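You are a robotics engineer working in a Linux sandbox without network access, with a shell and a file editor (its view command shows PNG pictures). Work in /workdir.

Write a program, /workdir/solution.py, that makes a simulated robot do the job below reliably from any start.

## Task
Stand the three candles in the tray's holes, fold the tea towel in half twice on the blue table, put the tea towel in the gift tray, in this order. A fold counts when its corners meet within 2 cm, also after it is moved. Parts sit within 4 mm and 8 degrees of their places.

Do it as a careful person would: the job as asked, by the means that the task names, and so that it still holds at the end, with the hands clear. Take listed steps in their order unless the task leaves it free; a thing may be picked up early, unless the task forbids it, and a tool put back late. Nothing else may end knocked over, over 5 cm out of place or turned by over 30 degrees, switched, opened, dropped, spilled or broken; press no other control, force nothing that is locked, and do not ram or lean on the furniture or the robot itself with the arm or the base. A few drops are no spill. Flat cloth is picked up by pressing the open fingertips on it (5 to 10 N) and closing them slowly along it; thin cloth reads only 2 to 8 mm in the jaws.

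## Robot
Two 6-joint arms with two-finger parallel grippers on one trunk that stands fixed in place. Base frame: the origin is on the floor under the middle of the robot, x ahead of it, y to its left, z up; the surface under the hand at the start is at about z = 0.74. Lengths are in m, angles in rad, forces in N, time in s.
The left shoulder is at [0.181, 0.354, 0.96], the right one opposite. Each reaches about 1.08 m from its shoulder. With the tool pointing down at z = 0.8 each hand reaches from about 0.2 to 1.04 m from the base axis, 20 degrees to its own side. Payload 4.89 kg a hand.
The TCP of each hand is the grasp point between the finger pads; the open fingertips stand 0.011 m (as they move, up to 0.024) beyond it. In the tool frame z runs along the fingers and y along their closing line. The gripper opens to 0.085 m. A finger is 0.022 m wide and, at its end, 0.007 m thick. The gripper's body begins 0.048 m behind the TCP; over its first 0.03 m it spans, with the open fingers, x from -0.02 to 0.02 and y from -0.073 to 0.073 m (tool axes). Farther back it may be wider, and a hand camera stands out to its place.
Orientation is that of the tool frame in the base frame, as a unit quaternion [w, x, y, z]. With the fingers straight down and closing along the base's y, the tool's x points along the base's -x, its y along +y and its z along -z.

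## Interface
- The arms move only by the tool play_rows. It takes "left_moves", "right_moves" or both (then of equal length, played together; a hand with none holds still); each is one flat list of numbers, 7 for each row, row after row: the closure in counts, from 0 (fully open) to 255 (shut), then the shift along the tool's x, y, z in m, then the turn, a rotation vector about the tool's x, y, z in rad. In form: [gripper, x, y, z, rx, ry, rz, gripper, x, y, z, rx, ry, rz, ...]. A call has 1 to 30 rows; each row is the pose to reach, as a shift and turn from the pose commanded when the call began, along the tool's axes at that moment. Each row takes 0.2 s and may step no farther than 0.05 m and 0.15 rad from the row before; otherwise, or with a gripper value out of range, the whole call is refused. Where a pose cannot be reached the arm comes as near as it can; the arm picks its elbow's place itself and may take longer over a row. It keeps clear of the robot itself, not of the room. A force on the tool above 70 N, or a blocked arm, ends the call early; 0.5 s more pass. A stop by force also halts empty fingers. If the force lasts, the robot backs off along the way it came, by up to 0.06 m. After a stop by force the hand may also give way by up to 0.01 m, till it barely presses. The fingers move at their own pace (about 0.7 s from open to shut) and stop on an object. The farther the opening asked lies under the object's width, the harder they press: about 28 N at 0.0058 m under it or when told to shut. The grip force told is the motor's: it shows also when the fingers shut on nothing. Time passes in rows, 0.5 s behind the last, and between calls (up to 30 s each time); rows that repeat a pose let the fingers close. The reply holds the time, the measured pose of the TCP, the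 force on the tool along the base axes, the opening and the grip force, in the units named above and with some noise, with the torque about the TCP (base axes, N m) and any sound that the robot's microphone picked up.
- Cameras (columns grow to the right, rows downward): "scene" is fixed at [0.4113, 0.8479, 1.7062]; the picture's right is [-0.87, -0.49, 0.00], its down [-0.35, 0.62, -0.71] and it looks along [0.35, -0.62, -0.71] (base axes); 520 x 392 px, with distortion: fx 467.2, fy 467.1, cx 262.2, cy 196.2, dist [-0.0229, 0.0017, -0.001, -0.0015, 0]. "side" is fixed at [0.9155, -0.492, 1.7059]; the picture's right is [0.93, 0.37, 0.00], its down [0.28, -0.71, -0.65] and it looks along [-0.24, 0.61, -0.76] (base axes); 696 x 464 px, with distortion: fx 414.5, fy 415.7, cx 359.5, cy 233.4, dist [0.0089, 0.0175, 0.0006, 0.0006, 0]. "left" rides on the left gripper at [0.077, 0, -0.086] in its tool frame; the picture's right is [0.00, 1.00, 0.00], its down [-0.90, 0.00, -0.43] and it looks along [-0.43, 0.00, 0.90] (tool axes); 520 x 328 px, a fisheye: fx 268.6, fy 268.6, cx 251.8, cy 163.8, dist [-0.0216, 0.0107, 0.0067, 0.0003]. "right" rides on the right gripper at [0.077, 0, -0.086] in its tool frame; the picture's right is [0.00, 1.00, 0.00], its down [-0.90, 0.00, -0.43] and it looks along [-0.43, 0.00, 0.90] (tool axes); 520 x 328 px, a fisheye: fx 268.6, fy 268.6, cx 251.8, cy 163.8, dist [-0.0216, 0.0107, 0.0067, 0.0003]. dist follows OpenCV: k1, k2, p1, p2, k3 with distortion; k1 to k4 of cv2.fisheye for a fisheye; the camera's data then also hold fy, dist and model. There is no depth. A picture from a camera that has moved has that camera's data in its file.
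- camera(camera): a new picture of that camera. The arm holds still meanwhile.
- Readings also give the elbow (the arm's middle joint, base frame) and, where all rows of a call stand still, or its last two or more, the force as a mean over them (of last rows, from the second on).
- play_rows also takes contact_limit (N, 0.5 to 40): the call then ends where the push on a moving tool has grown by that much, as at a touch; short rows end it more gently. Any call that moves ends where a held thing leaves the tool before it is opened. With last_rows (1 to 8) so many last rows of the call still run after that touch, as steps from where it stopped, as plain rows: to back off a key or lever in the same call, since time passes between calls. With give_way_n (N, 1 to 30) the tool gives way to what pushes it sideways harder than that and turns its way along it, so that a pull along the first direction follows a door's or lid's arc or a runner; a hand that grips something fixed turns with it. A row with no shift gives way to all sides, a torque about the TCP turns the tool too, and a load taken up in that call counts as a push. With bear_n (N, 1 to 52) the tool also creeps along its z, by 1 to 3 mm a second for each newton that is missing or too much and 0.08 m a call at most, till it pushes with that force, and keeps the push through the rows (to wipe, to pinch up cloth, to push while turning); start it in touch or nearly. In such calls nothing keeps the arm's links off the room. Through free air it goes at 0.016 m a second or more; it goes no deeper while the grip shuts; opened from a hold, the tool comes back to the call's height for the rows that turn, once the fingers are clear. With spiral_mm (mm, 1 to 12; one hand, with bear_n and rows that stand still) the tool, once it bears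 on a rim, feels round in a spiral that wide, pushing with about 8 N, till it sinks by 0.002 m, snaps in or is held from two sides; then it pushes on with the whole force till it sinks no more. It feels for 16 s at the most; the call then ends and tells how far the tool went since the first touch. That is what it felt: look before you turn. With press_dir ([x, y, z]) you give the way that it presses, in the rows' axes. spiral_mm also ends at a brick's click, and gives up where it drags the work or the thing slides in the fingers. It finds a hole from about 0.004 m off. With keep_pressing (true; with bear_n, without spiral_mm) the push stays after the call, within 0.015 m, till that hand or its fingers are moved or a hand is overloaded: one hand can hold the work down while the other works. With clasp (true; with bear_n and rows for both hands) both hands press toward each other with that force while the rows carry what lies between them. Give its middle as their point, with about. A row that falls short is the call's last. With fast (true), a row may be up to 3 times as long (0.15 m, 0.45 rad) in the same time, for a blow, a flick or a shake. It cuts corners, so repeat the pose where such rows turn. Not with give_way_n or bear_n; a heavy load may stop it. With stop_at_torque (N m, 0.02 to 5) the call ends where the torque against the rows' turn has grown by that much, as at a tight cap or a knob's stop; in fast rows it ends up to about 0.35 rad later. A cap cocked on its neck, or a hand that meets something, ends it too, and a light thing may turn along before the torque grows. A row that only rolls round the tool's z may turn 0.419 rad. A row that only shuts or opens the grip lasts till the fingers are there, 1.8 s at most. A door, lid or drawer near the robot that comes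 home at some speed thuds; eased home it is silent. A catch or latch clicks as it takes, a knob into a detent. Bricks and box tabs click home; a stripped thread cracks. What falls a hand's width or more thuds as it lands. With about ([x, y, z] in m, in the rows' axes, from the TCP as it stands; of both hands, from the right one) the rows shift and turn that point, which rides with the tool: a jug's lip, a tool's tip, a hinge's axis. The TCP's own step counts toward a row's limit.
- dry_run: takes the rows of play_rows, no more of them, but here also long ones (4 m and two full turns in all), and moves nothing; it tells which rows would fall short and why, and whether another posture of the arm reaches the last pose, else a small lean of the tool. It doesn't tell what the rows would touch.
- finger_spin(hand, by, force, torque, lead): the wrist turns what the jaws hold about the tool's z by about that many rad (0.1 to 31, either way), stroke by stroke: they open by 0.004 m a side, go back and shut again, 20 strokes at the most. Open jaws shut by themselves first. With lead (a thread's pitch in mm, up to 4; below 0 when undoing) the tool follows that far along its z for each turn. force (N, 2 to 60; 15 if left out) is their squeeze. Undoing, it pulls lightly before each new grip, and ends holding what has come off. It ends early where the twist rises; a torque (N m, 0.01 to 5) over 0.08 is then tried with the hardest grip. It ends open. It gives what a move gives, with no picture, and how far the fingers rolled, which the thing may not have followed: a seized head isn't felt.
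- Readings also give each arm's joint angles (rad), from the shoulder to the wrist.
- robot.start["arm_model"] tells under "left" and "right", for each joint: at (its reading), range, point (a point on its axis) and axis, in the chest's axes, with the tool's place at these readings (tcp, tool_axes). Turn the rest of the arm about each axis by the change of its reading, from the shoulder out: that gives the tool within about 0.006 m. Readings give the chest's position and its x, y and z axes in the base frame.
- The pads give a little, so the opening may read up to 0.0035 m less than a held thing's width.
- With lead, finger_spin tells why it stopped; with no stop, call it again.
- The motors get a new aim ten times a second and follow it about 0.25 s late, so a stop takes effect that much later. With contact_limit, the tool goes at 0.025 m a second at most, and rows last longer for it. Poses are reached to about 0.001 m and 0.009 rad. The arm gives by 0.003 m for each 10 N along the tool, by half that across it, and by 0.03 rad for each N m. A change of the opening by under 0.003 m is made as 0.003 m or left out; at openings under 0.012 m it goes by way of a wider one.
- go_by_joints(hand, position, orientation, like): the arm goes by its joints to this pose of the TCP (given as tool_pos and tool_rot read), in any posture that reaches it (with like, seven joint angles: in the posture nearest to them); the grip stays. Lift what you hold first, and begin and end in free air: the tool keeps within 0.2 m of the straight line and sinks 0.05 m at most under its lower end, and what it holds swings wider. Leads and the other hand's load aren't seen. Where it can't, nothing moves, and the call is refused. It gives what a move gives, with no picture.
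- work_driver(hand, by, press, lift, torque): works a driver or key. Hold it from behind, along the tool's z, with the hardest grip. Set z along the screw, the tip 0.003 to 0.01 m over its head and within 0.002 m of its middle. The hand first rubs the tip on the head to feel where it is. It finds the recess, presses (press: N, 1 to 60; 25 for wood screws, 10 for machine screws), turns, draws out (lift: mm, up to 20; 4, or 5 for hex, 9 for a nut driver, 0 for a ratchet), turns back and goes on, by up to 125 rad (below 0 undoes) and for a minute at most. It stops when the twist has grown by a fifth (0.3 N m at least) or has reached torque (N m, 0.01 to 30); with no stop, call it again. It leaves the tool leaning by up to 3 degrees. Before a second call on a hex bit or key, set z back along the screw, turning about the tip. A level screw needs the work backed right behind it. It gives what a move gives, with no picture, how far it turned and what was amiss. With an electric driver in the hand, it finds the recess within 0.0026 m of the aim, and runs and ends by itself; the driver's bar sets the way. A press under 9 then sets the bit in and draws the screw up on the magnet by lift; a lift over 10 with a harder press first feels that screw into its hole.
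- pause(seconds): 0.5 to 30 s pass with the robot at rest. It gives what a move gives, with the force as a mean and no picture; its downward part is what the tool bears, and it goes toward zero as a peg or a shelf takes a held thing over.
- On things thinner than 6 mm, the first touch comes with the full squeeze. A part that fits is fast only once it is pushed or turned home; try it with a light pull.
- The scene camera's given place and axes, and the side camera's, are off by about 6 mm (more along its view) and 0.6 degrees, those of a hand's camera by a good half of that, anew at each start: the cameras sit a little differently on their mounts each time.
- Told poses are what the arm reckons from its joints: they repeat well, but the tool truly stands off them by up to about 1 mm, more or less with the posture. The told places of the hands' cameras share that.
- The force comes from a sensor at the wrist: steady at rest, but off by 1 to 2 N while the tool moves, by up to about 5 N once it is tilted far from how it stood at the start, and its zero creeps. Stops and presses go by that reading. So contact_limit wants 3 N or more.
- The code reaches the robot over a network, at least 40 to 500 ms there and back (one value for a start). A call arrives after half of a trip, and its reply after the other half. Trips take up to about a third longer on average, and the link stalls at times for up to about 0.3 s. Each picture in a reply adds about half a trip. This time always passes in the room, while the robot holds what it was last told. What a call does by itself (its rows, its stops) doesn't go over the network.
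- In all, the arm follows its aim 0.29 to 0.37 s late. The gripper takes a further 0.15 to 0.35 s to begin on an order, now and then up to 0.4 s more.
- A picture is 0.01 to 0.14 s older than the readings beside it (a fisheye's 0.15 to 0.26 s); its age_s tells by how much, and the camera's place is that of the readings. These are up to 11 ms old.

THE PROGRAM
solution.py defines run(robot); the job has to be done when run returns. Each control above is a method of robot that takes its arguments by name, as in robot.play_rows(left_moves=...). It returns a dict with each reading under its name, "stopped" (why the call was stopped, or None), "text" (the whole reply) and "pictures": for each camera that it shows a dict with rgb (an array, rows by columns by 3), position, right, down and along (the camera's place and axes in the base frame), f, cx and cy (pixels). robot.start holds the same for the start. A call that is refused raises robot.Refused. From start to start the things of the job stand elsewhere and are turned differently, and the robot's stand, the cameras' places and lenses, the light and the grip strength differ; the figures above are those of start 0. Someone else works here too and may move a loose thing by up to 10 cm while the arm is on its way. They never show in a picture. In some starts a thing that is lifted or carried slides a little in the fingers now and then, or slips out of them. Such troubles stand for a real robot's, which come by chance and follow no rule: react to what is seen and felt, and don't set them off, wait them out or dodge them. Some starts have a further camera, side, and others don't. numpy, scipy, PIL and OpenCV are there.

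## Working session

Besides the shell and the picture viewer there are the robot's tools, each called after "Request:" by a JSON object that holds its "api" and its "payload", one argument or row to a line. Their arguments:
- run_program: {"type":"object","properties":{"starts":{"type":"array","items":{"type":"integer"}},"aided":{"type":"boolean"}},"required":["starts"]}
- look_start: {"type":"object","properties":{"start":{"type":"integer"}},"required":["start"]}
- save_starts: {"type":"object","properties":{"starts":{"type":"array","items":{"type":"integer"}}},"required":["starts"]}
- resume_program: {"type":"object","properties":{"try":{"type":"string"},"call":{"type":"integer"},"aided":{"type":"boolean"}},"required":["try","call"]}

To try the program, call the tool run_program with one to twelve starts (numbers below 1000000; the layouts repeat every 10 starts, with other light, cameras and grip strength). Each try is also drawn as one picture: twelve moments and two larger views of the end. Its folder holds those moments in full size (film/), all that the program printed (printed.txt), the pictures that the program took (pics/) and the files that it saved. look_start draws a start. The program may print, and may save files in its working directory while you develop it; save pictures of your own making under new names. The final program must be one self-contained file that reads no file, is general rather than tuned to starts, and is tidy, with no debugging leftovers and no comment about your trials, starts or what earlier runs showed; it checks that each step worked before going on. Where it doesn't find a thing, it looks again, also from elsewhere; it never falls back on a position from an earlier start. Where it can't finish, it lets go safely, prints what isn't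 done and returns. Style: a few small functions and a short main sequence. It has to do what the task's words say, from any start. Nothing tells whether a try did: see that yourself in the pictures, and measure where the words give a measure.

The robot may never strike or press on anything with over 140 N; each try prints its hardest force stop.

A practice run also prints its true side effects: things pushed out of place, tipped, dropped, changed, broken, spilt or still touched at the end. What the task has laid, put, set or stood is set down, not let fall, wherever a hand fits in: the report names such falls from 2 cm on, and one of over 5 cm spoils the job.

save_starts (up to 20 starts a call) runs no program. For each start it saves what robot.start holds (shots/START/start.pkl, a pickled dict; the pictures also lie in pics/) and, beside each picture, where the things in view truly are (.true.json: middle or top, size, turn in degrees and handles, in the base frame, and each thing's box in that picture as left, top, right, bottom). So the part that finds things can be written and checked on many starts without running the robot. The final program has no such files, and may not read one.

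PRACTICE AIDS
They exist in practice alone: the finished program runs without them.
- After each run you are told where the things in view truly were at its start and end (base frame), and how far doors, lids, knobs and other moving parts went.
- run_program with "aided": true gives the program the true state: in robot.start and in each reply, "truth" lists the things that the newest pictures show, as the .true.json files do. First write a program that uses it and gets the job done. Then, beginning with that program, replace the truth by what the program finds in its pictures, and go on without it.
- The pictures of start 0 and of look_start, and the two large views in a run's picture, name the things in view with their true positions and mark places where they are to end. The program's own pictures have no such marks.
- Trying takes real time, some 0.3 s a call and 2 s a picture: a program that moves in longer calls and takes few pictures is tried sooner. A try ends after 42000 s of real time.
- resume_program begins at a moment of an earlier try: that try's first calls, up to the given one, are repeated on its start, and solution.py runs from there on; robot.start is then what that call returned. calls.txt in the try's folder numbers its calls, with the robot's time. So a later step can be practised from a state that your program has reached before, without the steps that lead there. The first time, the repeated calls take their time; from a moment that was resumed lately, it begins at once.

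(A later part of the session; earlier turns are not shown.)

```bash
cd /workdir; cat src/core.py src/view.py src/scene.py
```

```text
import time, pickle
import contextlib
import itertools
import re

import cv2
import numpy as np
from scipy import ndimage, optimize, spatial
from scipy.spatial.transform import Rotation
np.set_printoptions(precision=4, suppress=True)

HANDS = ("left", "right")
OTHER = {"left": "right", "right": "left"}
SIDE = {"left": 1, "right": -1}
TABLE_Z = 0.74
JAW_SPAN = 0.085
CAMERA_MOUNT = np.array([0.077, 0.0, -0.086])
WRIST_OFFSET = 0.134  # from the plane in which the arm bends, towards the other arm


def unit(v):
    return np.asarray(v, float) / np.linalg.norm(v)


def wrap(angle, period=2 * np.pi):
    return (angle + period / 2) % period - period / 2


def heading(v):
    return np.arctan2(v[1], v[0])


def towards(angle):
    return np.array([np.cos(angle), np.sin(angle)])


def across(v):
    return np.array([-v[1], v[0]])


def pose_at(place, yaw, tilt=0.0, roll=0.0):
    """The fingers close at right angles to the direction yaw; they lean towards it by tilt and to its left by roll."""
    return np.array([*place, yaw, tilt, roll])


def axes(pose):
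    return Rotation.from_euler("ZXY", [pose[3], pose[5], np.pi - pose[4]]).as_matrix()


def arm_base(hand):
    return np.array([0.06, 0.42 * SIDE[hand], 0.96])


def bearing(hand, xy):
    return heading(np.asarray(xy)[:2] - arm_base(hand)[:2])


def distance_to(hand, xy):
    return np.linalg.norm(np.asarray(xy)[..., :2] - arm_base(hand)[:2], axis=-1)


def near_bearing(hand, xy, yaw, period=2 * np.pi):
    """The same direction (or line, with a period of pi) as yaw, with the wrist turned least."""
    return bearing(hand, xy) + wrap(yaw - bearing(hand, xy), period)


def swing(hand, xy):
    """The direction in which the arm stretches when its wrist is above xy."""
    x, y = np.moveaxis(xy[..., :2] - arm_base(hand)[:2], -1, 0)
    return np.arctan2(y, x) + SIDE[hand] * np.arcsin(np.minimum(WRIST_OFFSET / np.hypot(x, y), 1))


def spare_reach(hand, pose):
    """How far the arm is from being stretched out or doubled up; negative where it can't take the pose."""
    tool = axes(pose)
    wrist = pose[:3] - 0.242 * tool[:, 2]
    normal = np.append(across(towards(swing(hand, wrist))), 0)
    link = np.cross(tool[:, 2], normal)
    roll = np.arctan2(normal @ tool[:, 0], normal @ tool[:, 1])
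    if abs(roll) > 2.95 or np.linalg.norm(link) < 0.3:
        return -1.0
    forearm_end = wrist - 0.1 * unit(link) - arm_base(hand)
    return min(0.817 - np.sqrt(max(forearm_end @ forearm_end - WRIST_OFFSET ** 2, 0)), distance_to(hand, wrist) - 0.25)


def arm_gap(places):
    """How far the arms keep apart, seen from above, with the hands at these places; negative where they cross."""
    gaps = []
    for hand in HANDS:
        x, y = np.moveaxis(places[OTHER[hand]][..., :2] - places[hand][..., :2], -1, 0)
        cos, sin = towards(swing(hand, places[hand]))
        gaps.append(np.where(x * cos + y * sin > 0, np.hypot(x, y), SIDE[hand] * (x * sin - y * cos)))
    return np.minimum(*gaps)


def within_reach(hand, pose, spare=0.008):
    """This pose, drawn in towards the shoulder as far as the arm's reach needs."""
    inwards = np.r_[-towards(bearing(hand, pose)), 0, 0, 0, 0]
    nearer = (pose + shift * inwards for shift in np.arange(0, 0.3, 0.004))
    return next((near for near in nearer if spare_reach(hand, near) > spare), pose)


def rest_pose(hand, direction=0.0):
    """Out of the other arm's way: in this direction from the hand's own shoulder, or straight ahead of it."""
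    direction = SIDE[hand] * max(SIDE[hand] * direction, 0.1)
    return pose_at((*(arm_base(hand)[:2] + 0.5 * towards(direction)), TABLE_Z + 0.3), direction)


class Stuck(Exception):
    """An empty hand didn't get to where it was sent."""


def in_rows(paths, speed):
    """Cuts the hands' paths, which have equally many poses, into steps that a row can take."""
    steps = np.abs(np.diff(list(paths.values()), axis=1))
    cost = np.maximum(np.linalg.norm(steps[..., :3], axis=2) / (0.2 * speed), np.linalg.norm(steps[..., 3:], axis=2) / 0.145)
    counts = np.maximum(np.ceil(cost.max(axis=0) - 1e-6), 1).astype(int)
    return {hand: np.vstack([path[0], *(np.linspace(a, b, n + 1)[1:] for a, b, n in zip(path, path[1:], counts))])
            for hand, path in paths.items()}


class Arms:
    """Moves the hands along straight lines and keeps the newest readings."""

    def __init__(self, robot):
        self.robot, self.readings = robot, robot.start
        self.aim = {hand: self.pose(hand) for hand in HANDS}
        self.jaws = {hand: (0.0 if self.readings[hand + "_grip_force"] > 8 else min(self.width(hand), JAW_SPAN)) for hand in HANDS}
        self.commanded = {hand: self.frame(hand) for hand in HANDS}
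        self.t0 = time.time()
        self.truth = robot.start.get("truth")
        self.calls = 0
        self.tag = ""
        self.rest = {hand: rest_pose(hand) for hand in HANDS}
        self.mount = {}

    def frame(self, hand):
        w, x, y, z = self.readings[hand + "_tool_rot"]
        return np.array(self.readings[hand + "_tool_pos"]), Rotation.from_quat([x, y, z, w]).as_matrix()

    def pose(self, hand):
        place, tool = self.frame(hand)
        yaw, roll, pitch = Rotation.from_matrix(tool).as_euler("ZXY")
        return pose_at(place, near_bearing(hand, place, yaw), wrap(np.pi - pitch), roll)

    def width(self, hand):
        return self.readings[hand + "_grip_width"]

    def force(self, hand):
        return np.array(self.readings.get(hand + "_mean force", self.readings[hand + "_wrist_force"]))

    def play(self, rows, **options):
        """rows: for each hand a list of (pose, opening). Returns why the call stopped, if it did."""
        moves = {}
        for hand, steps in rows.items():
            place, tool = self.commanded[hand]
            moves[hand + "_moves"] = [
                float(number) for pose, opening in steps
                for number in (round(255 * (1 - opening / JAW_SPAN)), *(tool.T @ (pose[:3] - place)),
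                               *Rotation.from_matrix(tool.T @ axes(pose)).as_rotvec())]
        self.readings = self.robot.play_rows(**moves, **options)
        self.calls += 1
        for hand, steps in rows.items():
            self.aim[hand], self.jaws[hand] = steps[-1]
            self.commanded[hand] = self.aim[hand][:3], axes(self.aim[hand])
            place, tool = self.frame(hand)
            off = np.linalg.norm(place - self.aim[hand][:3])
            if off > 0.0012 or np.abs(tool - self.commanded[hand][1]).max() > 0.008:
                self.aim[hand], self.commanded[hand] = self.pose(hand), (place, tool)
            if not options and (off > 0.012 or self.readings["stopped"]):  # dev
                self.log(f"SHORT {off:.3f} " + self.text()[:400], hand)  # dev
        return self.readings["stopped"]

    def move(self, paths, speed=0.24, jaws=None, cloth=False, **options):
        """Takes each hand through its poses, all in step; jaws: openings to take on the way.
        With cloth, it goes on where the robot stops for a lost load: one layer reads like none."""
        legs = max(map(len, paths.values()))
        paths = in_rows({hand: [self.aim[hand], *path] + [path[-1]] * (legs - len(path)) for hand, path in paths.items()}, speed)
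        paths = in_rows({hand: [path[0], *(within_reach(hand, pose, 0) for pose in path[1:])] for hand, path in paths.items()}, speed)
        opening = {**self.jaws, **(jaws or {})}
        rows = {hand: [(pose, opening[hand]) for pose in path[1:]] for hand, path in paths.items()}
        for first in range(0, max(map(len, rows.values())), 30):
            stopped = self.play({hand: steps[first:first + 30] for hand, steps in rows.items()}, **options)
            if stopped and cloth and "left the tool" in stopped:
                done = first + int(re.search(r"row (\d+)", self.readings["text"])[1])
                rest = {hand: [pose for pose, _ in steps[min(done, len(steps) - 1):]] for hand, steps in rows.items()}
                return self.move(rest, speed, jaws, cloth, **options)
            if stopped:
                return stopped
        return None

    def grip(self, openings, rows=1, **options):
        """Brings the jaws to these openings in so many rows."""
        return self.play({hand: [(self.aim[hand], w) for w in np.linspace(self.jaws[hand], opening, rows + 1)[1:]]
                          for hand, opening in openings.items()}, **options)

    def look(self, hand):
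        """A new view from this hand's camera; the first one also finds how the camera sits on its mount."""
        reply = self.robot.camera(camera=hand)
        picture, (place, tool) = reply["pictures"][hand], self.frame(hand)
        if hand not in self.mount and self.width(hand) > 0.08:
            error, clarity = mount_error(View(picture), place, tool, self.width(hand))
            if clarity > 0.5:
                self.mount[hand] = error
        view = View(picture, tool @ self.mount.get(hand, np.zeros(3)))
        view.hide_fingers(place, tool, self.width(hand))
        self.calls += 1  # dev
        self.truth = reply.get("truth") or self.truth  # dev
        ok, png = cv2.imencode(".png", picture["rgb"])  # dev
        with open("views.pkl", "ab") as f:  # dev
            pickle.dump(dict(call=self.calls, hand=hand, pic={**picture, "rgb": png}, shift=view.position - picture["position"], truth=reply.get("truth"), poses={h: self.pose(h) for h in HANDS}, widths={h: self.width(h) for h in HANDS}, tag=self.tag), f)  # dev
        return view

    def text(self):
        return " | ".join(l for l in self.readings["text"].split("\n") if not l.startswith(("left", "right", "chest", "clock")))

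    def thing(self, name):
        return [x for x in self.truth if x["name"] == name]

    def log(self, msg="", *hands):
        l = self.readings
        with open("log.txt", "a") as f:
            print(f"#{self.calls} [{time.time()-self.t0:.0f}s clk {l['clock']:.1f}] {msg}", *(f"{h[0]}:{np.round(self.pose(h),3)} w={l[h+'_grip_width']:.4f} F={np.round(self.force(h),1)}" for h in hands), file=f)


def view_pose(hand, target, distance, yaw=None, slant=0.2, offset=0.2):
    """The steepest reachable pose whose camera has the target in the clear part of its picture."""
    yaw = bearing(hand, target) if yaw is None else yaw
    for slant in np.arange(slant, 1.2, 0.05):
        pose = pose_at(target, yaw, slant - offset)
        sight = np.array([*(np.sin(slant) * towards(yaw)), -np.cos(slant)])
        pose[:3] = target - distance * sight - axes(pose) @ CAMERA_MOUNT
        if spare_reach(hand, pose) > 0.02:
            return pose
    return None


class View:
    """A picture with its camera's geometry."""

    def __init__(self, picture, shift=(0, 0, 0)):
        self.rgb = np.asarray(picture["rgb"], np.float32)
        self.lens = picture
        self.axes = np.array([picture["right"], picture["down"], picture["along"]], float)
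        self.position = np.array(picture["position"], float) + shift
        self.clear = np.ones(self.rgb.shape[:2], np.float32)

    def hide_fingers(self, place, tool, width):
        """Marks the pixels that the hand's own fingers cover, and those outside the lens's circle."""
        pad, tip = width / 2, 0.026 - 1.8 * width ** 2
        finger = np.array([[x * half, y, z] for x in (-1, 1) for half, y, z in (
            (0.013, pad - 0.002, tip), (0.013, pad + 0.01, tip), (0.02, pad + 0.04, tip - 0.035),
            (0.02, pad - 0.002, -0.045), (0.02, pad + 0.06, -0.06))])
        for side in (1, -1):
            outline = cv2.convexHull(np.int32(self.pixels(place + finger * [1, side, 1] @ tool.T)))
            cv2.fillConvexPoly(self.clear, outline, 0)
        rows, columns = np.indices(self.clear.shape)
        self.clear[(np.hypot(columns - self.lens["cx"], rows - self.lens["cy"]) > 1.05 * self.lens["f"])
                   | (rows > 0.9 * len(rows))] = 0

    def pixels(self, points):
        """Where points of the base frame appear: (column, row)."""
        lens = self.lens
        x, y, z = np.moveaxis((np.asarray(points, float) - self.position) @ self.axes.T, -1, 0)
        off_axis = np.hypot(x, y) + 1e-12
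        angle = np.arctan2(off_axis, z)
        k = list(lens.get("dist", [0] * 5))
        if lens.get("model") == "fisheye":
            offset = angle * np.polyval([k[3], k[2], k[1], k[0], 1], angle ** 2)
        else:
            offset = np.tan(np.minimum(angle, 1.2))
            offset = offset * np.polyval([k[4], k[1], k[0], 1], offset ** 2)
        return np.stack([lens["cx"] - 0.5 + lens["f"] * offset * x / off_axis,
                         lens["cy"] - 0.5 + lens.get("fy", lens["f"]) * offset * y / off_axis], -1)

    def sample(self, image, points, outside=0):
        """The image's values at the places where these points appear."""
        spots = self.pixels(points).astype(np.float32)
        values = cv2.remap(image, spots.reshape(-1, spots.shape[-2], 2), None, cv2.INTER_LINEAR,
                           borderValue=(outside,) * 4)
        return values.reshape(spots.shape[:-1] + image.shape[2:])

    def excess(self, more, less):
        """By what share one colour channel exceeds another, at each pixel."""
        a, b = self.rgb[..., "rgb".index(more)], self.rgb[..., "rgb".index(less)]
        return (a - b) / (a + b + 8)

    def blue(self):
        """From 0 to 1: how much each pixel looks like the table top."""
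        return np.clip(np.minimum(self.excess("b", "r") / 0.14, self.excess("g", "r") / 0.08), 0, 1)

    def pink(self):
        """From 0 to 1: how much each pixel looks like the tray's insert or the towel's stripes."""
        return np.clip(np.minimum(self.excess("r", "g") / 0.3, self.excess("b", "g") / 0.08 + 0.3), 0, 1)

    def amber(self):
        """From 0 to 1: how much each pixel looks like the candles' glass."""
        return np.clip(np.minimum((self.excess("r", "g") - 0.15) / 0.06, (self.excess("g", "b") - 0.01) / 0.08), 0, 1)


def at_height(xy, z):
    xy = np.asarray(xy, float)
    return np.concatenate([xy, np.full(xy.shape[:-1] + (1,), z)], -1)


def best_shift(score, dimensions, span, steps=9):
    """The shift within +-span with the highest score (which takes many shifts at once), and that score."""
    grid = np.stack(np.meshgrid(*[np.linspace(-1, 1, steps)] * dimensions), -1).reshape(-1, dimensions)
    shift = np.zeros(dimensions)
    while span > 0.0002:
        scores = score(shift + span * grid)
        shift, span = shift + span * grid[scores.argmax()], span * 2.5 / (steps - 1)
    return shift, scores.max()


def mount_error(view, place, tool, width):
    """How far the hand's camera sits from its told place (tool axes), from the outline of the open fingers."""
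    def outline(grow):
        side, tip, pad = 0.011 + grow, 0.011 + grow, width / 2 - grow
        corners = np.array([[-side, pad, -0.012], [-side, pad, tip], [side, pad, tip],
                            [side, pad + 0.007 + 2 * grow, tip], [side, pad + 0.007 + 2 * grow, 0.002]])
        finger = np.vstack([np.linspace(a, b, 14)[2:-2] for a, b in zip(corners, corners[1:])])
        return place + np.vstack([finger, finger * [1, -1, 1]]) @ tool.T

    shade = np.log(cv2.GaussianBlur(view.rgb[..., 2], (0, 0), 0.8) + 40)

    def contrast(shifts):
        moved = (shifts @ tool.T)[:, None]
        step = view.sample(shade, outline(0.0006) - moved) - view.sample(shade, outline(-0.0006) - moved)
        return np.tanh(step / 0.4).mean(axis=1)

    return best_shift(contrast, 3, 0.01, 21)


def circle(radius, count=48):
    return radius * towards(np.linspace(0, 2 * np.pi, count, endpoint=False)).T


def fit_disc(view, around, guess, radius, z, span=0.012):
    """The middle of a level disc that shows as a gap in the image `around`, and how clear its rim is."""
    def contrast(shifts):
        middles = (guess + shifts)[:, None]
        outer, inner = (view.sample(around, at_height(middles + circle(radius + d), z)) for d in (0.002, -0.002))
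        return (outer - inner).mean(axis=1)

    shift, clarity = best_shift(contrast, 2, span, 13)
    return guess + shift, clarity


CANDLE_RADIUS, CANDLE_HEIGHT = 0.022, 0.071
TRAY_FLOOR, INSERT_TOP, TRAY_RIM = TABLE_Z + 0.005, TABLE_Z + 0.025, TABLE_Z + 0.04
HOLE_RADIUS, HOLE_PITCH = 0.023, 0.074


class Frame:
    """Plane coordinates: v runs along `deep`, and u to the left of it."""

    def __init__(self, origin, deep):
        self.origin, self.deep, self.left = np.array(origin, float), unit(deep), across(unit(deep))
        self.yaw = heading(deep)

    def at(self, u, v):
        return self.origin + np.multiply.outer(u, self.left) + np.multiply.outer(v, self.deep)

    def uv(self, xy):
        return (np.asarray(xy)[..., :2] - self.origin) @ np.array([self.left, self.deep]).T

    def grid(self, u_range, v_range, step):
        return self.at(*np.meshgrid(np.arange(*u_range, step), np.arange(*v_range, step)))


def disc(radius):
    """A round kernel with this radius in pixels."""
    size = 2 * int(round(radius)) + 1
    return cv2.getStructuringElement(cv2.MORPH_ELLIPSE, (size, size))


def opened(mask, radius):
    return cv2.morphologyEx(mask.astype(np.uint8), cv2.MORPH_OPEN, disc(radius)) > 0


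def closed(mask, radius):
    return cv2.morphologyEx(mask.astype(np.uint8), cv2.MORPH_CLOSE, disc(radius)) > 0


def largest(mask):
    labels, count = ndimage.label(mask)
    return labels == 1 + np.bincount(labels.ravel(), minlength=2)[1:].argmax()


def bounding_box(points):
    """Middle, direction of the long side, length and width of the smallest rectangle round these points."""
    corners = cv2.boxPoints(cv2.minAreaRect(np.float32(points))).astype(float)
    short, long = sorted((corners[1] - corners[0], corners[2] - corners[1]), key=np.linalg.norm)
    return corners.mean(axis=0), unit(long + 1e-9), np.linalg.norm(long), np.linalg.norm(short)


def table_points(views):
    """The places in the table's plane that show the blue top."""
    grid = Frame((0, 0), (1, 0)).grid((-1.6, 1.6), (-0.6, 1.6), 0.005)
    blue = np.max([view.sample(view.blue(), at_height(grid, TABLE_Z)) for view in views], axis=0)
    return grid[largest(opened(blue > 0.5, 3))]


def find_table(views):
    """A frame at the middle of the table's near edge, or None."""
    points = table_points(views)
    if len(points) < 8000:
        return None
    middle, lengthwise, length, depth = bounding_box(points)
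    deep = across(lengthwise) * np.sign(across(lengthwise) @ middle)
    table = Frame(middle - deep * depth / 2, deep)
    table.length, table.depth = length, depth
    return table


def table_grid(table, step, margin=0.0):
    return table.grid((-table.length / 2 + margin, table.length / 2 - margin), (margin, table.depth - margin), step)


def find_tray(view, table):
    """A frame at the middle hole of the insert, with the open part of the tray towards -v; or None."""
    grid = table_grid(table, 0.002)
    pink = opened(view.sample(view.pink(), at_height(grid, INSERT_TOP)) > 0.6, 2)
    insert = largest(closed(pink, 8)) & pink
    if insert.sum() < 1200:
        return None
    middle, row, length, width = bounding_box(grid[insert])
    if not (0.2 < length < 0.26 and 0.055 < width < 0.13):
        return None
    sides = [Frame(middle, sign * across(row)) for sign in (1, -1)]
    wood = view.excess("g", "b")
    return max(sides, key=lambda tray: view.sample(wood, at_height(tray.grid((-0.08, 0.08), (-0.12, -0.07), 0.01),
                                                                   TRAY_FLOOR)).mean())


def in_tray(tray, xy, margin=0.0):
    u, v = np.moveaxis(tray.uv(xy), -1, 0)
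    return (np.abs(u) < 0.118 + margin) & (v < 0.046 + margin) & (v > -0.334 - margin)


def on_tray_floor(tray, xy, margin=0.0):
    u, v = np.moveaxis(tray.uv(xy), -1, 0)
    return (np.abs(u) < 0.11 - margin) & (v < -0.046 - margin) & (v > margin - 0.328)


def tray_in_place(view, tray):
    """Whether the insert's front edge shows where it was, from end to end."""
    def pinkness(v, outside):
        return view.sample(view.pink(), at_height(tray.at(np.linspace(-0.102, 0.102, 30), v), INSERT_TOP), outside)

    view.dev = np.sort(pinkness(-0.031, 1))[1], np.sort(pinkness(-0.06, 0))[-2]  # dev
    return np.sum(pinkness(-0.031, 1) < 0.4) < 2 and np.sum(pinkness(-0.06, 0) > 0.6) < 2


def lid_surround(view):
    """An image that is low on the candles' gold lids and high on the table."""
    return -np.clip(view.excess("r", "b"), -0.15, 0.15) / 0.3


def is_lid(view, middle, z):
    """Whether an even gold disc shows here."""
    lid = at_height(middle + np.vstack([circle(0.006), circle(0.012), circle(0.017)]), z)
    red, yellow = (view.sample(view.excess(*pair), lid) for pair in ("rg", "gb"))
    return np.mean((np.abs(red - 0.07) < 0.095) & (yellow > 0) & (yellow < 0.42)) > 0.85 and np.mean(yellow > 0.07) > 0.3


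def find_candles(view, table, tray):
    """The candles that stand on the table, clearest first."""
    step, top = 0.002, TABLE_Z + CANDLE_HEIGHT
    grid = table.grid((-table.length / 2, table.length / 2), (-0.02, table.depth - 0.12), step)
    surround, blue = lid_surround(view), view.blue()
    radii = np.hypot(*np.mgrid[-14:15, -14:15]) * step
    inner, outer = (np.abs(radii - CANDLE_RADIUS - d) < 0.0015 for d in (-0.003, 0.003))
    rim = cv2.filter2D(view.sample(surround, at_height(grid, top)), -1, outer / outer.sum() - inner / inner.sum())
    peaks = (rim == ndimage.maximum_filter(rim, 31)) & (rim > 0.3) & ~in_tray(tray, grid, 0.01)
    candles = []
    for spot in grid[peaks][np.argsort(-rim[peaks])]:
        middle, _ = fit_disc(view, surround, spot, CANDLE_RADIUS - 0.001, top, 0.004)
        beside = view.sample(blue, at_height(middle + circle(0.031), top)) > 0.5
        if is_lid(view, middle, top) and (beside & np.roll(beside, len(beside) // 2)).mean() > 0.06:
            candles.append(middle)
    return candles


def find_fallen(view, table, tray):
    """The likeliest candle that lies on its side: how like one it is, its middle and the way to its foot; or None."""
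    grid = table_grid(table, 0.003, 0.012)
    amber, blue = view.amber() * view.clear, view.blue()
    glass = opened(view.sample(amber, at_height(grid, TABLE_Z + 1.6 * CANDLE_RADIUS)) > 0.5, 1)
    pale = np.clip(1 - np.abs(view.excess("r", "b")) / 0.2, 0, 1) * (1 - blue) * view.clear
    labels, count = ndimage.label(glass)
    fits = []
    for index in np.argsort(-np.bincount(labels.ravel())[1:])[:4] + 1:
        spot = grid[labels == index].mean(axis=0)
        z = (TRAY_FLOOR if in_tray(tray, spot) else TABLE_Z) + CANDLE_RADIUS

        def likeness(shifts):
            """shifts: x, y and a hundredth of the foot's direction."""
            foot = towards(100 * shifts[:, 2] + turn).T[:, None]
            middle = (spot + shifts[:, :2])[:, None] + offset * foot

            def band(image, lengthwise, sideways, lift):
                a, b = (np.ravel(values)[:, None] for values in np.meshgrid(lengthwise, sideways))
                points = at_height(middle + a * foot + b * foot[..., ::-1] * [-1, 1], z + lift)
                return view.sample(image, points).mean(axis=1)

            top, whole = ([-0.012, -0.004, 0.004, 0.012], 0.018), np.linspace(-0.028, 0.028, 6)
            return (band(amber, [0.019, 0.025, 0.031], *top) + band(pale, [-0.008, 0, 0.008], *top)
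                    + 0.5 * (band(amber, [-0.021], *top) - band(amber, [-0.032], *top))
                    + band(blue, whole, [-0.026, 0.026], 0) - band(blue, whole, [-0.018, 0.018], 0)
                    + 0.5 * (band(blue, [-0.04, 0.04], *top) - band(blue, [-0.032, 0.032], *top)))

        offset = -0.025
        for turn in np.arange(0, 2 * np.pi, 0.6):
            shift, score = best_shift(likeness, 3, 0.008, 7)
            foot = towards(100 * shift[2] + turn)
            fits.append((score, spot + shift[:2] + offset * foot, foot))
    return max(fits, key=lambda fit: fit[0], default=None)


def held_lid_height(view, pose):
    """How high the lid of the candle between the fingers is, from where its far rim shows."""
    heights = pose[2] + np.arange(-0.02, 0.03, 0.001)
    rim = pose[:2] + CANDLE_RADIUS * towards(pose[3])
    gold = view.sample(view.excess("g", "b"), np.column_stack([np.tile(rim, (len(heights), 1)), heights]))
    return heights[np.cumsum(np.sign(gold - 0.09)).argmax()]
```

```bash
cd /workdir; cat src/towelsee.py src/towel.py
```

```text
TOWEL_LENGTH, TOWEL_WIDTH = 0.494, 0.354
STRIPES = (0.021, 0.038)  # from the short edges


class Corner:
    """A corner of the towel, with the directions in which its long and its short edge leave it."""

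    def __init__(self, place, long, short, likeness, flat=True):
        self.place, self.long, self.short, self.likeness, self.flat = place, long, short, likeness, flat
        self.inward = unit(long + short)


def blunt_corner(place, inward, likeness):
    return Corner(place, unit(inward + across(inward)), unit(inward - across(inward)), likeness, flat=False)


def colour_map(view, points):
    """How much warmer, redder and yellower than the bare table these points look."""
    colours = np.array([view.sample(view.excess(*pair), points) for pair in ("rb", "rg", "gb")])
    bare = colours[0] < -0.08
    return colours - (np.median(colours[:, bare], axis=1)[:, None, None] if bare.any() else 0)


class Cloth:
    """The towel as it shows from above, put together from the nearest of the views at each place."""

    STEP = 0.002

    def __init__(self, scene, views):
        self.table, self.views, self.grid = scene.table, views, table_grid(scene.table, self.STEP, 0.012)
        floor = on_tray_floor(scene.tray, self.grid)
        points = np.dstack([self.grid, np.where(floor, TRAY_FLOOR, TABLE_Z) + 0.003])
        nearness = np.array([view.sample(view.clear, points) / np.sum((points - view.position) ** 2, axis=-1)
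                             for view in views])
        best = nearness.argmax(axis=0)
        self.rgb = np.choose(best[..., None], [view.sample(view.rgb, points) for view in views])  # dev
        warmth, red, yellow = np.choose(best, [colour_map(view, points) for view in views])
        covered = (nearness.max(axis=0) > 0.5) & (np.maximum(warmth / 0.225, red / 0.2) > 0.55)
        wooden = np.abs(yellow - 0.28) < 0.12
        covered &= ~in_tray(scene.tray, self.grid, 0.025) | (floor & ~wooden)
        covered[covered] = scene.fixtures.query(self.grid[covered], distance_upper_bound=0.02)[0] > 0.01
        inside = ndimage.binary_fill_holes(largest(opened(covered, 1)))
        warmth, red = (image - np.median(image[inside | ~inside.any()]) for image in (warmth, red))
        self.mask, self.red = np.float32(inside), np.float32(np.clip(red / 0.14, 0, 1))
        self.printed = self.mask * ((warmth > 0.12) | (red > 0.09))
        self.points, self.rim = self.grid[inside], self.grid[inside & ~ndimage.binary_erosion(inside)]
        self.share = len(self.points) * self.STEP ** 2 / (TOWEL_LENGTH * TOWEL_WIDTH)
        self.corners = self.find_corners() if len(self.points) else []

    def at(self, image, xy):
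        """The values of one of this map's images at these places."""
        u, v = np.moveaxis(self.table.uv(xy) - self.table.uv(self.grid[0, 0]), -1, 0) / self.STEP
        return ndimage.map_coordinates(image, [v, u], order=1)

    def extent(self, start, direction):
        """How far the cloth goes on from start in this direction."""
        lines = Frame(start, direction).grid((-0.015, 0.016), (0.0005, 0.5), 0.001)
        return 0.001 * np.median(self.at(self.mask, lines).sum(axis=0))

    def corner_likeness(self, places, long, short):
        """From 0 to 1: how well the outline and the stripes fit corners that lie flat."""
        def mean(image, a, b):
            a, b = (np.ravel(values)[:, None, None] for values in np.meshgrid(a, b))
            return self.at(image, places + a * long + b * short).mean(axis=0)

        along, stripes = np.linspace(0.005, 0.055, 6), np.array(STRIPES)
        edges = [mean(self.mask, *inner) - mean(self.mask, *outer)
                 for inner, outer in (((0.004, along), (-0.004, along)), ((along, 0.004), (along, -0.004)))]
        gaps = np.array([0.01, stripes.mean(), 0.049])
        striped = np.max([mean(self.red, stripes + off, along) - mean(self.red, gaps + off, along)
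                          for off in (-0.002, 0, 0.002)], axis=0)
        return (edges[0] + edges[1] + 2 * striped) / 4

    def find_corners(self):
        """The corners that lie flat and free, clearest first."""
        tips = self.rim[self.at(cv2.blur(self.mask, (15, 15)), self.rim) < 0.42]
        inward = heading((self.at(self.mask, tips[:, None] + circle(0.025)) @ circle(1)).T)
        found = []
        for turn, side in itertools.product(np.radians(np.arange(-15, 16, 5)), (np.pi / 4, -np.pi / 4)):
            long, short = towards(inward + turn - side).T, towards(inward + turn + side).T
            places = tips - 0.001 * (long + short)
            found += [Corner(*fit) for fit in zip(places, long, short, self.corner_likeness(places, long, short)) if fit[3] > 0.7]
        corners = []
        for corner in sorted(found, key=lambda corner: -corner.likeness):
            if all(np.linalg.norm(corner.place - other.place) > 0.03 for other in corners):
                corners.append(corner)
        return corners

    def handles(self):
        """The corners; then the places where the outline juts out: the sharper and more striped, the likelier."""
        kernel = np.float32(disc(0.04 / self.STEP))
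        cover = self.at(cv2.filter2D(self.mask, -1, kernel / kernel.sum()), self.rim)
        stripes = self.grid[self.mask * cv2.morphologyEx(self.red, cv2.MORPH_TOPHAT, disc(3)) > 0.4]
        handles = list(self.corners)
        for share, place in sorted(zip(cover, self.rim), key=lambda entry: entry[0]):
            if share < 0.44 and all(np.linalg.norm(place - handle.place) > 0.045 for handle in handles):
                inward = unit(self.points[np.linalg.norm(self.points - place, axis=1) < 0.05].mean(axis=0) - place + 1e-9)
                striped = min(np.sum(np.linalg.norm(stripes - place, axis=1) < 0.05) / 40, 1)
                handles.append(blunt_corner(place, inward, 0.35 * min((0.5 - share) / 0.25, 1) + 0.25 * striped))
        return handles

    def overlaid(self, corner):
        """Higher where another layer lies across this corner's edges: its print shows in the long edge's
        plain margin, and it hides the stripes."""
        def cost(slant):
            def mean(image, insets, length):
                a, b = (values[..., None] for values in np.meshgrid(np.arange(0.05, length, 0.004), insets))
                return self.at(image, corner.place + a * corner.long + (b + slant * a) * corner.short).mean()

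            outline = mean(self.mask, 0.004, 0.11) - mean(self.mask, -0.004, 0.11)
            return mean(self.printed, [0.004, 0.008, 0.012], 0.36) + 0.1 * (1 - outline)

        a, b = (values[..., None] for values in np.meshgrid(np.arange(0.005, 0.07, 0.002), np.arange(0.05, 0.3, 0.004)))
        striped = self.at(self.red, corner.place + a * corner.long + b * corner.short).max(axis=1) > 0.5
        return min(map(cost, np.arange(-0.14, 0.15, 0.02))) - 0.15 * striped.mean()

    def far_end(self, corner, handles):
        """The handle at the other end of this corner's long edge, or None. Where the towel lies open but for that
        end, it is a place on the edge short of the tucked part, so that this can drop open."""
        end = corner.place + (TOWEL_LENGTH - 0.025) * corner.long
        other = min(handles, key=lambda handle: np.linalg.norm(handle.place - end))
        if np.linalg.norm(other.place - end) > 0.11:
            return None
        inside = corner.place + ((other.place - corner.place) @ corner.long - 0.05) * corner.long + 0.06 * corner.short
        inset = self.extent(inside, -corner.short)
        if other.flat or self.share < 0.62 or abs(inset - 0.06) > 0.03:
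            return other
        return Corner(inside - inset * corner.short, -corner.long, corner.short, other.likeness)

    def long_edges(self):
        """Pairs of handles at the ends of a long edge, those that lie most freely first."""
        handles = self.handles()
        pairs = [(corner, other) for corner in self.corners if (other := self.far_end(corner, handles))]
        return sorted(pairs, key=lambda pair: self.overlaid(pair[0]) - 0.1 * pair[1].likeness)

    def long_edge(self):
        """A frame at the middle of a long edge that lies straight between two corners, v into the cloth; or None."""
        for first, second in itertools.combinations(self.corners, 2):
            span = second.place - first.place
            if (abs(np.linalg.norm(span) - TOWEL_LENGTH) < 0.02 and first.short @ second.short > 0.9
                    and min(first.long @ unit(span), -second.long @ unit(span)) > 0.95):
                return Frame(first.place + span / 2, across(span) * np.sign(across(span) @ first.short))
        return None


FINGER = 0.0245  # the shut fingertips beyond the grasp point
CLOTH_Z = TABLE_Z + 0.001
DIAGONAL = np.hypot(TOWEL_LENGTH, TOWEL_WIDTH)
RUN_UP = 0.1  # how much farther than its length the cloth is drawn while it is laid


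def tip_pose(xy, height, yaw, tilt=0.0, roll=0.0):
    """The pose that has the lowest edge of the shut fingertips this high above the cloth on the table."""
    pose = pose_at((*xy, CLOTH_Z + height + 0.011 * abs(np.sin(tilt)) + 0.008 * abs(np.sin(roll))), yaw, tilt, roll)
    pose[:3] -= FINGER * axes(pose)[:, 2]
    return pose


def fingertips(pose):
    return (pose[:3] + FINGER * axes(pose)[:, 2])[:2]


def finger_retreat(opening):
    """How much shorter the fingers are at this opening than when shut."""
    return 1.6 * opening ** 2


def reach_tip(hand, xy, height, yaw, tilt=None, roll=None):
    """The pose with the fingertips at this point. What isn't given of tilt and roll is as small as the reach allows."""
    free = np.array([tilt is None, roll is None])
    helpful = unit(free * towards(bearing(hand, xy) - yaw + 1e-9)) * np.sign(distance_to(hand, xy) - 0.5)
    poses = (tip_pose(xy, height, yaw, *np.where(free, lean * helpful, (tilt or 0, roll or 0)))
             for lean in np.arange(0, 0.6 + min(7 * height, 0.7), 0.05))
    return within_reach(hand, max(poses, key=lambda pose: min(spare_reach(hand, pose), 0.01)))


def reach_margin(hand, xy, height=0.0):
    """Roughly how much farther out or in the fingertips could go at this height above the table."""
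    distance = distance_to(hand, xy)
    return np.minimum(np.interp(height, [0, 0.1, 0.35, 0.62], [1.04, 1.09, 1.09, 1.0]) - distance, distance - 0.3)


def free_margin(scene, xy):
    """How far these points are from the tray's side of the table and from the things at the back."""
    beside = scene.tray.uv(xy)[..., 0] * np.sign(scene.tray.uv(scene.table.origin)[0]) - 0.158
    return np.minimum(beside, scene.fixtures.query(xy, distance_upper_bound=0.08)[0] - 0.03)


def edge_margin(scene, xy):
    u, v = np.moveaxis(scene.table.uv(xy), -1, 0)
    return np.minimum(scene.table.length / 2 - np.abs(u), np.minimum(v, scene.table.depth - v)) - 0.012


class Lane(Frame):
    """Where hanging cloth is laid down: it will cover v from -length to 0. holds: the u of each hand."""

    def __init__(self, origin, deep, length, holds, over_edge, score=0.0):
        super().__init__(origin, deep)
        self.length, self.holds, self.over_edge, self.score = length, holds, over_edge, score

    def way(self, rest, sweep):
        """Place (v) and height of the fingertips. The lower edge is swept back by the table's edge or by its top."""
        start, length = -self.length - RUN_UP, self.length
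        touch = (start, sweep) if self.over_edge else (0.03 - length, length - 0.035)
        return [(start, length + 0.025), touch, (-0.06, 0.03), (0, rest)]


def find_lane(scene, length, width, holds, then=(), yaw=None, ahead=None, over_edge=0.3):
    """The best lane for cloth of this size. then: (hand, u, v) that is to be well within reach afterwards;
    yaw: the line along which it needs no turning of the cloth; ahead: the direction that it is to have, roughly;
    over_edge: the merit of drawing the cloth up over the table's near edge."""
    middles, turns = table_grid(scene.table, 0.02).reshape(-1, 2), scene.table.yaw + np.radians(np.arange(0, 360, 7.5))
    middles = middles[free_margin(scene, middles) > 0]
    origin, deep = np.repeat(middles, len(turns), axis=0), np.tile(towards(turns).T, (len(middles), 1))
    left, sides, start = deep[:, ::-1] * [-1, 1], np.linspace(-width / 2, width / 2, 4), -length - RUN_UP
    laid = np.array([origin + u * left + v * deep for u in sides for v in np.linspace(-length, 0.02, 5)])
    hung = np.array([origin + u * left + start * deep for u in sides])
    room = np.min([*free_margin(scene, laid), *edge_margin(scene, laid), *(free_margin(scene, hung) + 0.03)], axis=0)
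    beyond = scene.table.uv(hung)[..., 1].max(axis=0) < -0.045
    merit = 2 * np.minimum(room, 0.03) + np.where(beyond, over_edge, -0.3 * (edge_margin(scene, hung).min(axis=0) < 0))
    merit -= 0 if yaw is None else 0.03 * np.abs(left @ towards(yaw))
    merit -= 0 if ahead is None else np.maximum(0.6 - deep @ ahead, 0)
    scores = []
    for sign in (1, -1):
        ends = [{hand: origin + sign * u * left + v * deep for hand, u in holds.items()} for v in (start, 0)]
        reach = np.min([reach_margin(hand, places[hand], height) for places, height in zip(ends, (length, 0)) for hand in holds]
                       + [reach_margin(hand, origin + sign * u * left + v * deep) - 0.08 for hand, u, v in then], axis=0)
        apart = np.min([arm_gap(places) for places in ends], axis=0) - 0.2 if len(holds) == 2 else 1
        scores.append(merit + np.minimum(reach, 0.1) + 0.5 * np.minimum(apart, 0.1)
                      + 20 * np.minimum(np.minimum(room, reach), np.minimum(apart, 0)))
        scene.dev = getattr(scene, "dev", [])[-1:] + [(room, reach, apart + 0 * room)]  # dev
    mirrored, best = np.unravel_index(np.argmax(scores), np.shape(scores))
    lane = Lane(origin[best], deep[best], length, {hand: -u if mirrored else u for hand, u in holds.items()}, beyond[best], np.max(scores))
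    lane.info = f"{np.round(scene.table.uv(origin[best]), 2)} {np.degrees(wrap(heading(deep[best]) - scene.table.yaw)):.0f} room {room[best]:.3f} reach {scene.dev[mirrored][1][best]:.3f} apart {scene.dev[mirrored][2][best]:.2f} edge {lane.over_edge}"  # dev
    return lane


def press_on(arms, poses, opening):
    """Sets the open fingertips down on the cloth under these poses."""
    go(arms, {hand: raised(pose, pose[2] + 0.025) for hand, pose in poses.items()}, opening)
    for hand, pose in poses.items():
        arms.move({hand: [raised(pose, pose[2] - 0.016)]}, contact_limit=4)


def pinch(arms, poses, opening):
    """Presses the open fingertips on the cloth under these poses and shuts them along it."""
    press_on(arms, poses, opening)
    arms.move({hand: [raised(arms.aim[hand], arms.aim[hand][2] - 0.0015)] for hand in poses})
    rise = max(finger_retreat(opening) - 0.006, 0)
    arms.play({hand: [(raised(arms.aim[hand], arms.aim[hand][2] + share * rise), (1 - share) * opening)
                      for share in (1 / 3, 2 / 3, 1)] for hand in poses})
    arms.log(f"pinched {opening}", *poses)  # dev


def lift(arms, places, height, yaws, tilt=None):
    """Raises the held cloth till it hangs, and takes each hand over its place."""
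    ways = {}
    for hand, there in places.items():
        start = arms.aim[hand]
        here = fingertips(start)
        ways[hand] = [within_reach(hand, raised(start, start[2] + 0.03))] + [
            reach_tip(hand, here + share * (there - here), rise * height, start[3] + share * (yaws[hand] - start[3]), tilt)
            for share, rise in ((0.1, 0.5), (0.4, 1), (0.7, 1), (1, 1))]
    arms.move(ways, cloth=True)
    arms.log("lifted", *places)  # dev


def hand_gap(arms):
    return fingertips(arms.pose("left")) - fingertips(arms.pose("right"))


def stretch(arms, most):
    """Moves the hands apart till the cloth between them is taut. Returns their distance then, or None."""
    shift = np.r_[unit(hand_gap(arms)) * (most - np.linalg.norm(hand_gap(arms))) / 2, 0, 0, 0, 0]
    ends = {hand: [within_reach(hand, arms.aim[hand] + SIDE[hand] * shift)] for hand in HANDS}
    taut = arms.move(ends, cloth=True, contact_limit=3)
    arms.log(f"taut {np.linalg.norm(hand_gap(arms)):.3f} {bool(taut)}", *HANDS)  # dev
    return np.linalg.norm(hand_gap(arms)) if taut else None


def lay(arms, lane, way, yaws, tilt=None, speed=0.2):
    """Lays the hanging cloth down, drawing it along so that its lower edge trails."""
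    arms.move({hand: [reach_tip(hand, lane.at(u, v), height, yaws[hand], tilt) for v, height in way]
               for hand, u in lane.holds.items()}, speed, cloth=True)
    arms.log("laid", *lane.holds)  # dev


def release(arms, strokes, opening=0.04):
    """Opens the fingers and draws each hand off by its stroke, which lays the pinched fold flat."""
    arms.grip(dict.fromkeys(strokes, opening))
    arms.move({hand: [within_reach(hand, arms.aim[hand] + np.r_[stroke, rise, 0, 0, 0]) for rise in (0.002, 0.06)]
               for hand, stroke in strokes.items()}, speed=0.12)


def see_towel(arms, scene, attempt=0):
    """The cloth as both hands see it from above the free part of the table."""
    middle = scene.table.at(0.15, 0.2)
    return Cloth(scene, survey(arms, middle, (scene.table.yaw + heading(middle)) / 2, attempt, 0.56))


def see_closer(arms, scene, cloth, places):
    """The same cloth, with each hand's place seen from near by."""
    targets = {hand: at_height(xy, TABLE_Z) for hand, xy in places.items()}
    return Cloth(scene, cloth.views + look_at(arms, targets, 0.36, slant=0.15, offset=0.2))


CORNER_INSET, CORNER_OPENING = 0.04, 0.06


def grip_point(corner):
    return corner.place + CORNER_INSET * corner.inward


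def pinchable(scene, hand, corner):
    xy = grip_point(corner)
    return (reach_margin(hand, xy) > -0.03 and edge_margin(scene, xy) > 0.015 and scene.fixtures.query(xy)[0] > 0.01
            and (on_tray_floor(scene.tray, xy, 0.06) or not in_tray(scene.tray, xy, 0.04)))


def corner_grip(hand, corner):
    """The pose that pinches this corner along its middle line, the cloth on the side of the other hand."""
    xy = grip_point(corner)
    turn = np.clip(wrap(heading(corner.inward) + SIDE[hand] * np.pi / 2 - bearing(hand, xy)), -2.6, 2.6)
    for share in (1, 0.75, 0.5, 0.25, 0):
        askew = wrap(turn, np.pi) * (1 - share)
        pose = reach_tip(hand, xy, 0, bearing(hand, xy) + np.clip(turn - askew, -2.6, 2.6), roll=0)
        if np.linalg.norm(fingertips(pose) - xy) < 0.001:
            return pose
    return reach_tip(hand, xy, 0, bearing(hand, xy), roll=0)


def crease_grip(hand, xy, crease):
    """The pose that pinches up a fold along this direction."""
    return reach_tip(hand, xy, 0, near_bearing(hand, xy, heading(crease), np.pi), roll=0)


def turned(yaw, crease):
    """The yaw nearest to this one that has the held fold along the direction crease."""
    return yaw + wrap(heading(crease) - yaw, np.pi)


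def hem_grips(corners):
    """By hand, poses that pinch the flat corners across their long edge: that takes no pleat along with them."""
    places = {hand: corner.place + 0.016 * corner.long + 0.042 * corner.short for hand, corner in corners.items() if corner.flat}
    poses = {hand: crease_grip(hand, xy, corners[hand].long) for hand, xy in places.items()}
    return {hand: pose for hand, pose in poses.items() if np.linalg.norm(fingertips(pose) - places[hand]) < 0.003}


def share_out(scene, pairs):
    """The first of these pairs of handles that the two hands can pinch together, by hands; or None."""
    for pair in pairs:
        for grips in (dict(zip(HANDS, pair)), dict(zip(HANDS, pair[::-1]))):
            if (all(pinchable(scene, hand, corner) for hand, corner in grips.items())
                    and arm_gap({hand: grip_point(corner) for hand, corner in grips.items()}) > 0.2):
                return grips
    return None


def far_pairs(handles):
    """Pairs of handles that lie far apart, the likeliest to be corners first."""
    def length(pair):
        return np.linalg.norm(pair[0].place - pair[1].place)

    pairs = [pair for pair in itertools.combinations(handles, 2) if length(pair) > 0.38]
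    return sorted(pairs, key=lambda pair: -pair[0].likeness - pair[1].likeness - 3 * min(length(pair), 0.52))


def single_grip(scene, cloth):
    """The likeliest corner that a hand can pinch, or else a place on the cloth's outline or inside it; by hand."""
    inner = [blunt_corner(place, unit(cloth.points.mean(axis=0) - place + 1e-9), likeness)
             for places, likeness in ((cloth.rim[::20], 0), (cloth.points[::200], -0.1)) for place in places]
    choices = [(hand, handle) for handle in cloth.handles() + inner for hand in HANDS if pinchable(scene, hand, handle)]
    handy = max(HANDS, key=lambda hand: trail_lane(scene, hand).score)
    return dict(sorted(choices, key=lambda choice: choice[1].likeness + 0.5 * (choice[0] == handy))[-1:])


def trail_lane(scene, hand):
    return find_lane(scene, DIAGONAL - 0.04, 0.16, {hand: 0}, [(OTHER[hand], 0, -0.55)],
                     ahead=np.array([0, SIDE[hand]]), over_edge=-0.3)


def trail(arms, scene, hand):
    """Lays the cloth that hangs from one hand out in a line. Returns where its held end is."""
    lane = trail_lane(scene, hand)
    arms.log(f"trail {hand} {lane.info}")  # dev
    yaws = {hand: near_bearing(hand, lane.origin, lane.yaw - SIDE[hand] * np.pi / 2)}
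    lift(arms, {hand: lane.at(0, -lane.length - RUN_UP)}, lane.length + 0.025, yaws)
    lay(arms, lane, lane.way(0.002, lane.length / 2), yaws)
    release(arms, {hand: 0.035 * lane.deep})
    return [lane.origin]


def spread_lane(scene, length, gap):
    """The lane for cloth that hangs this far down from two points this far apart."""
    holds = {hand: SIDE[hand] * (gap - 0.008) / 2 for hand in HANDS}
    return find_lane(scene, length, max(gap + 0.03, min(gap + 0.09, 0.5)), holds,
                     [(hand, SIDE[hand] * min(gap, 0.45) / 2, -length) for hand in HANDS])


def spread(arms, scene, length, hems):
    """Stretches the cloth between the hands and lays it down. Returns where its held ends are.
    hems: the hands that hold a fold along the edge; the others hold one across it."""
    def yaws():
        ahead = heading(-across(lane.left * np.sign(lane.holds["left"])))
        return {hand: turned(arms.aim[hand][3], lane.left) if hand in hems else ahead for hand in HANDS}

    lane, slack = spread_lane(scene, length, 0.44), np.linalg.norm(hand_gap(arms)) - 0.015
    lift(arms, {hand: lane.at(np.sign(u) * slack / 2, -0.22) for hand, u in lane.holds.items()}, 0.38, yaws())
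    if gap := stretch(arms, DIAGONAL - 0.03):
        lane = spread_lane(scene, length, gap)
    arms.log(f"spread {lane.info}")  # dev
    lay(arms, lane, [(0.05 - length, length + 0.07), *lane.way(0.002, length / 2)], yaws())
    release(arms, {hand: 0.035 * unit(lane.deep + np.sign(u) * lane.left) for hand, u in lane.holds.items()})
    return [lane.at(u, 0) for u in lane.holds.values()]


def open_out(arms, scene, cloth, history):
    """One step towards a flat towel: by a long edge, else by the ends of a trail, else by one corner.
    history: for each step before, where the points were laid that it held; returns those of this step."""
    def held_last(corner):
        return any(np.linalg.norm(corner.place - place) < 0.1 for place in history[-1])

    stalled = sum(len(held) == 2 for held in history[-5:]) == 5
    edges = [pair for pair in cloth.long_edges() if cloth.share > 0.45 and not stalled and not all(map(held_last, pair))]
    by_edge = share_out(scene, edges)
    by_ends = len(history[-1]) == 1 and share_out(scene, far_pairs(cloth.handles()))
    grips = by_edge or by_ends or single_grip(scene, cloth)
    if not grips:
        return []
    hems = hem_grips(by_edge or {})
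    arms.log(f"chosen {'E' if by_edge else ''}" + " ".join(f"{h[0].upper() if h in hems else h[0]}{np.linalg.norm(cloth.true[:, :2] - k.place, axis=1).argmin()}:{k.likeness:.2f}/{1000 * np.linalg.norm(cloth.true[:, :2] - k.place, axis=1).min():.0f}" for h, k in grips.items()))  # dev
    pinch(arms, {hand: hems[hand] if hand in hems else corner_grip(hand, corner) for hand, corner in grips.items()}, CORNER_OPENING)
    return spread(arms, scene, 0.325 if by_edge else 0.3, hems) if len(grips) == 2 else trail(arms, scene, *grips)
```

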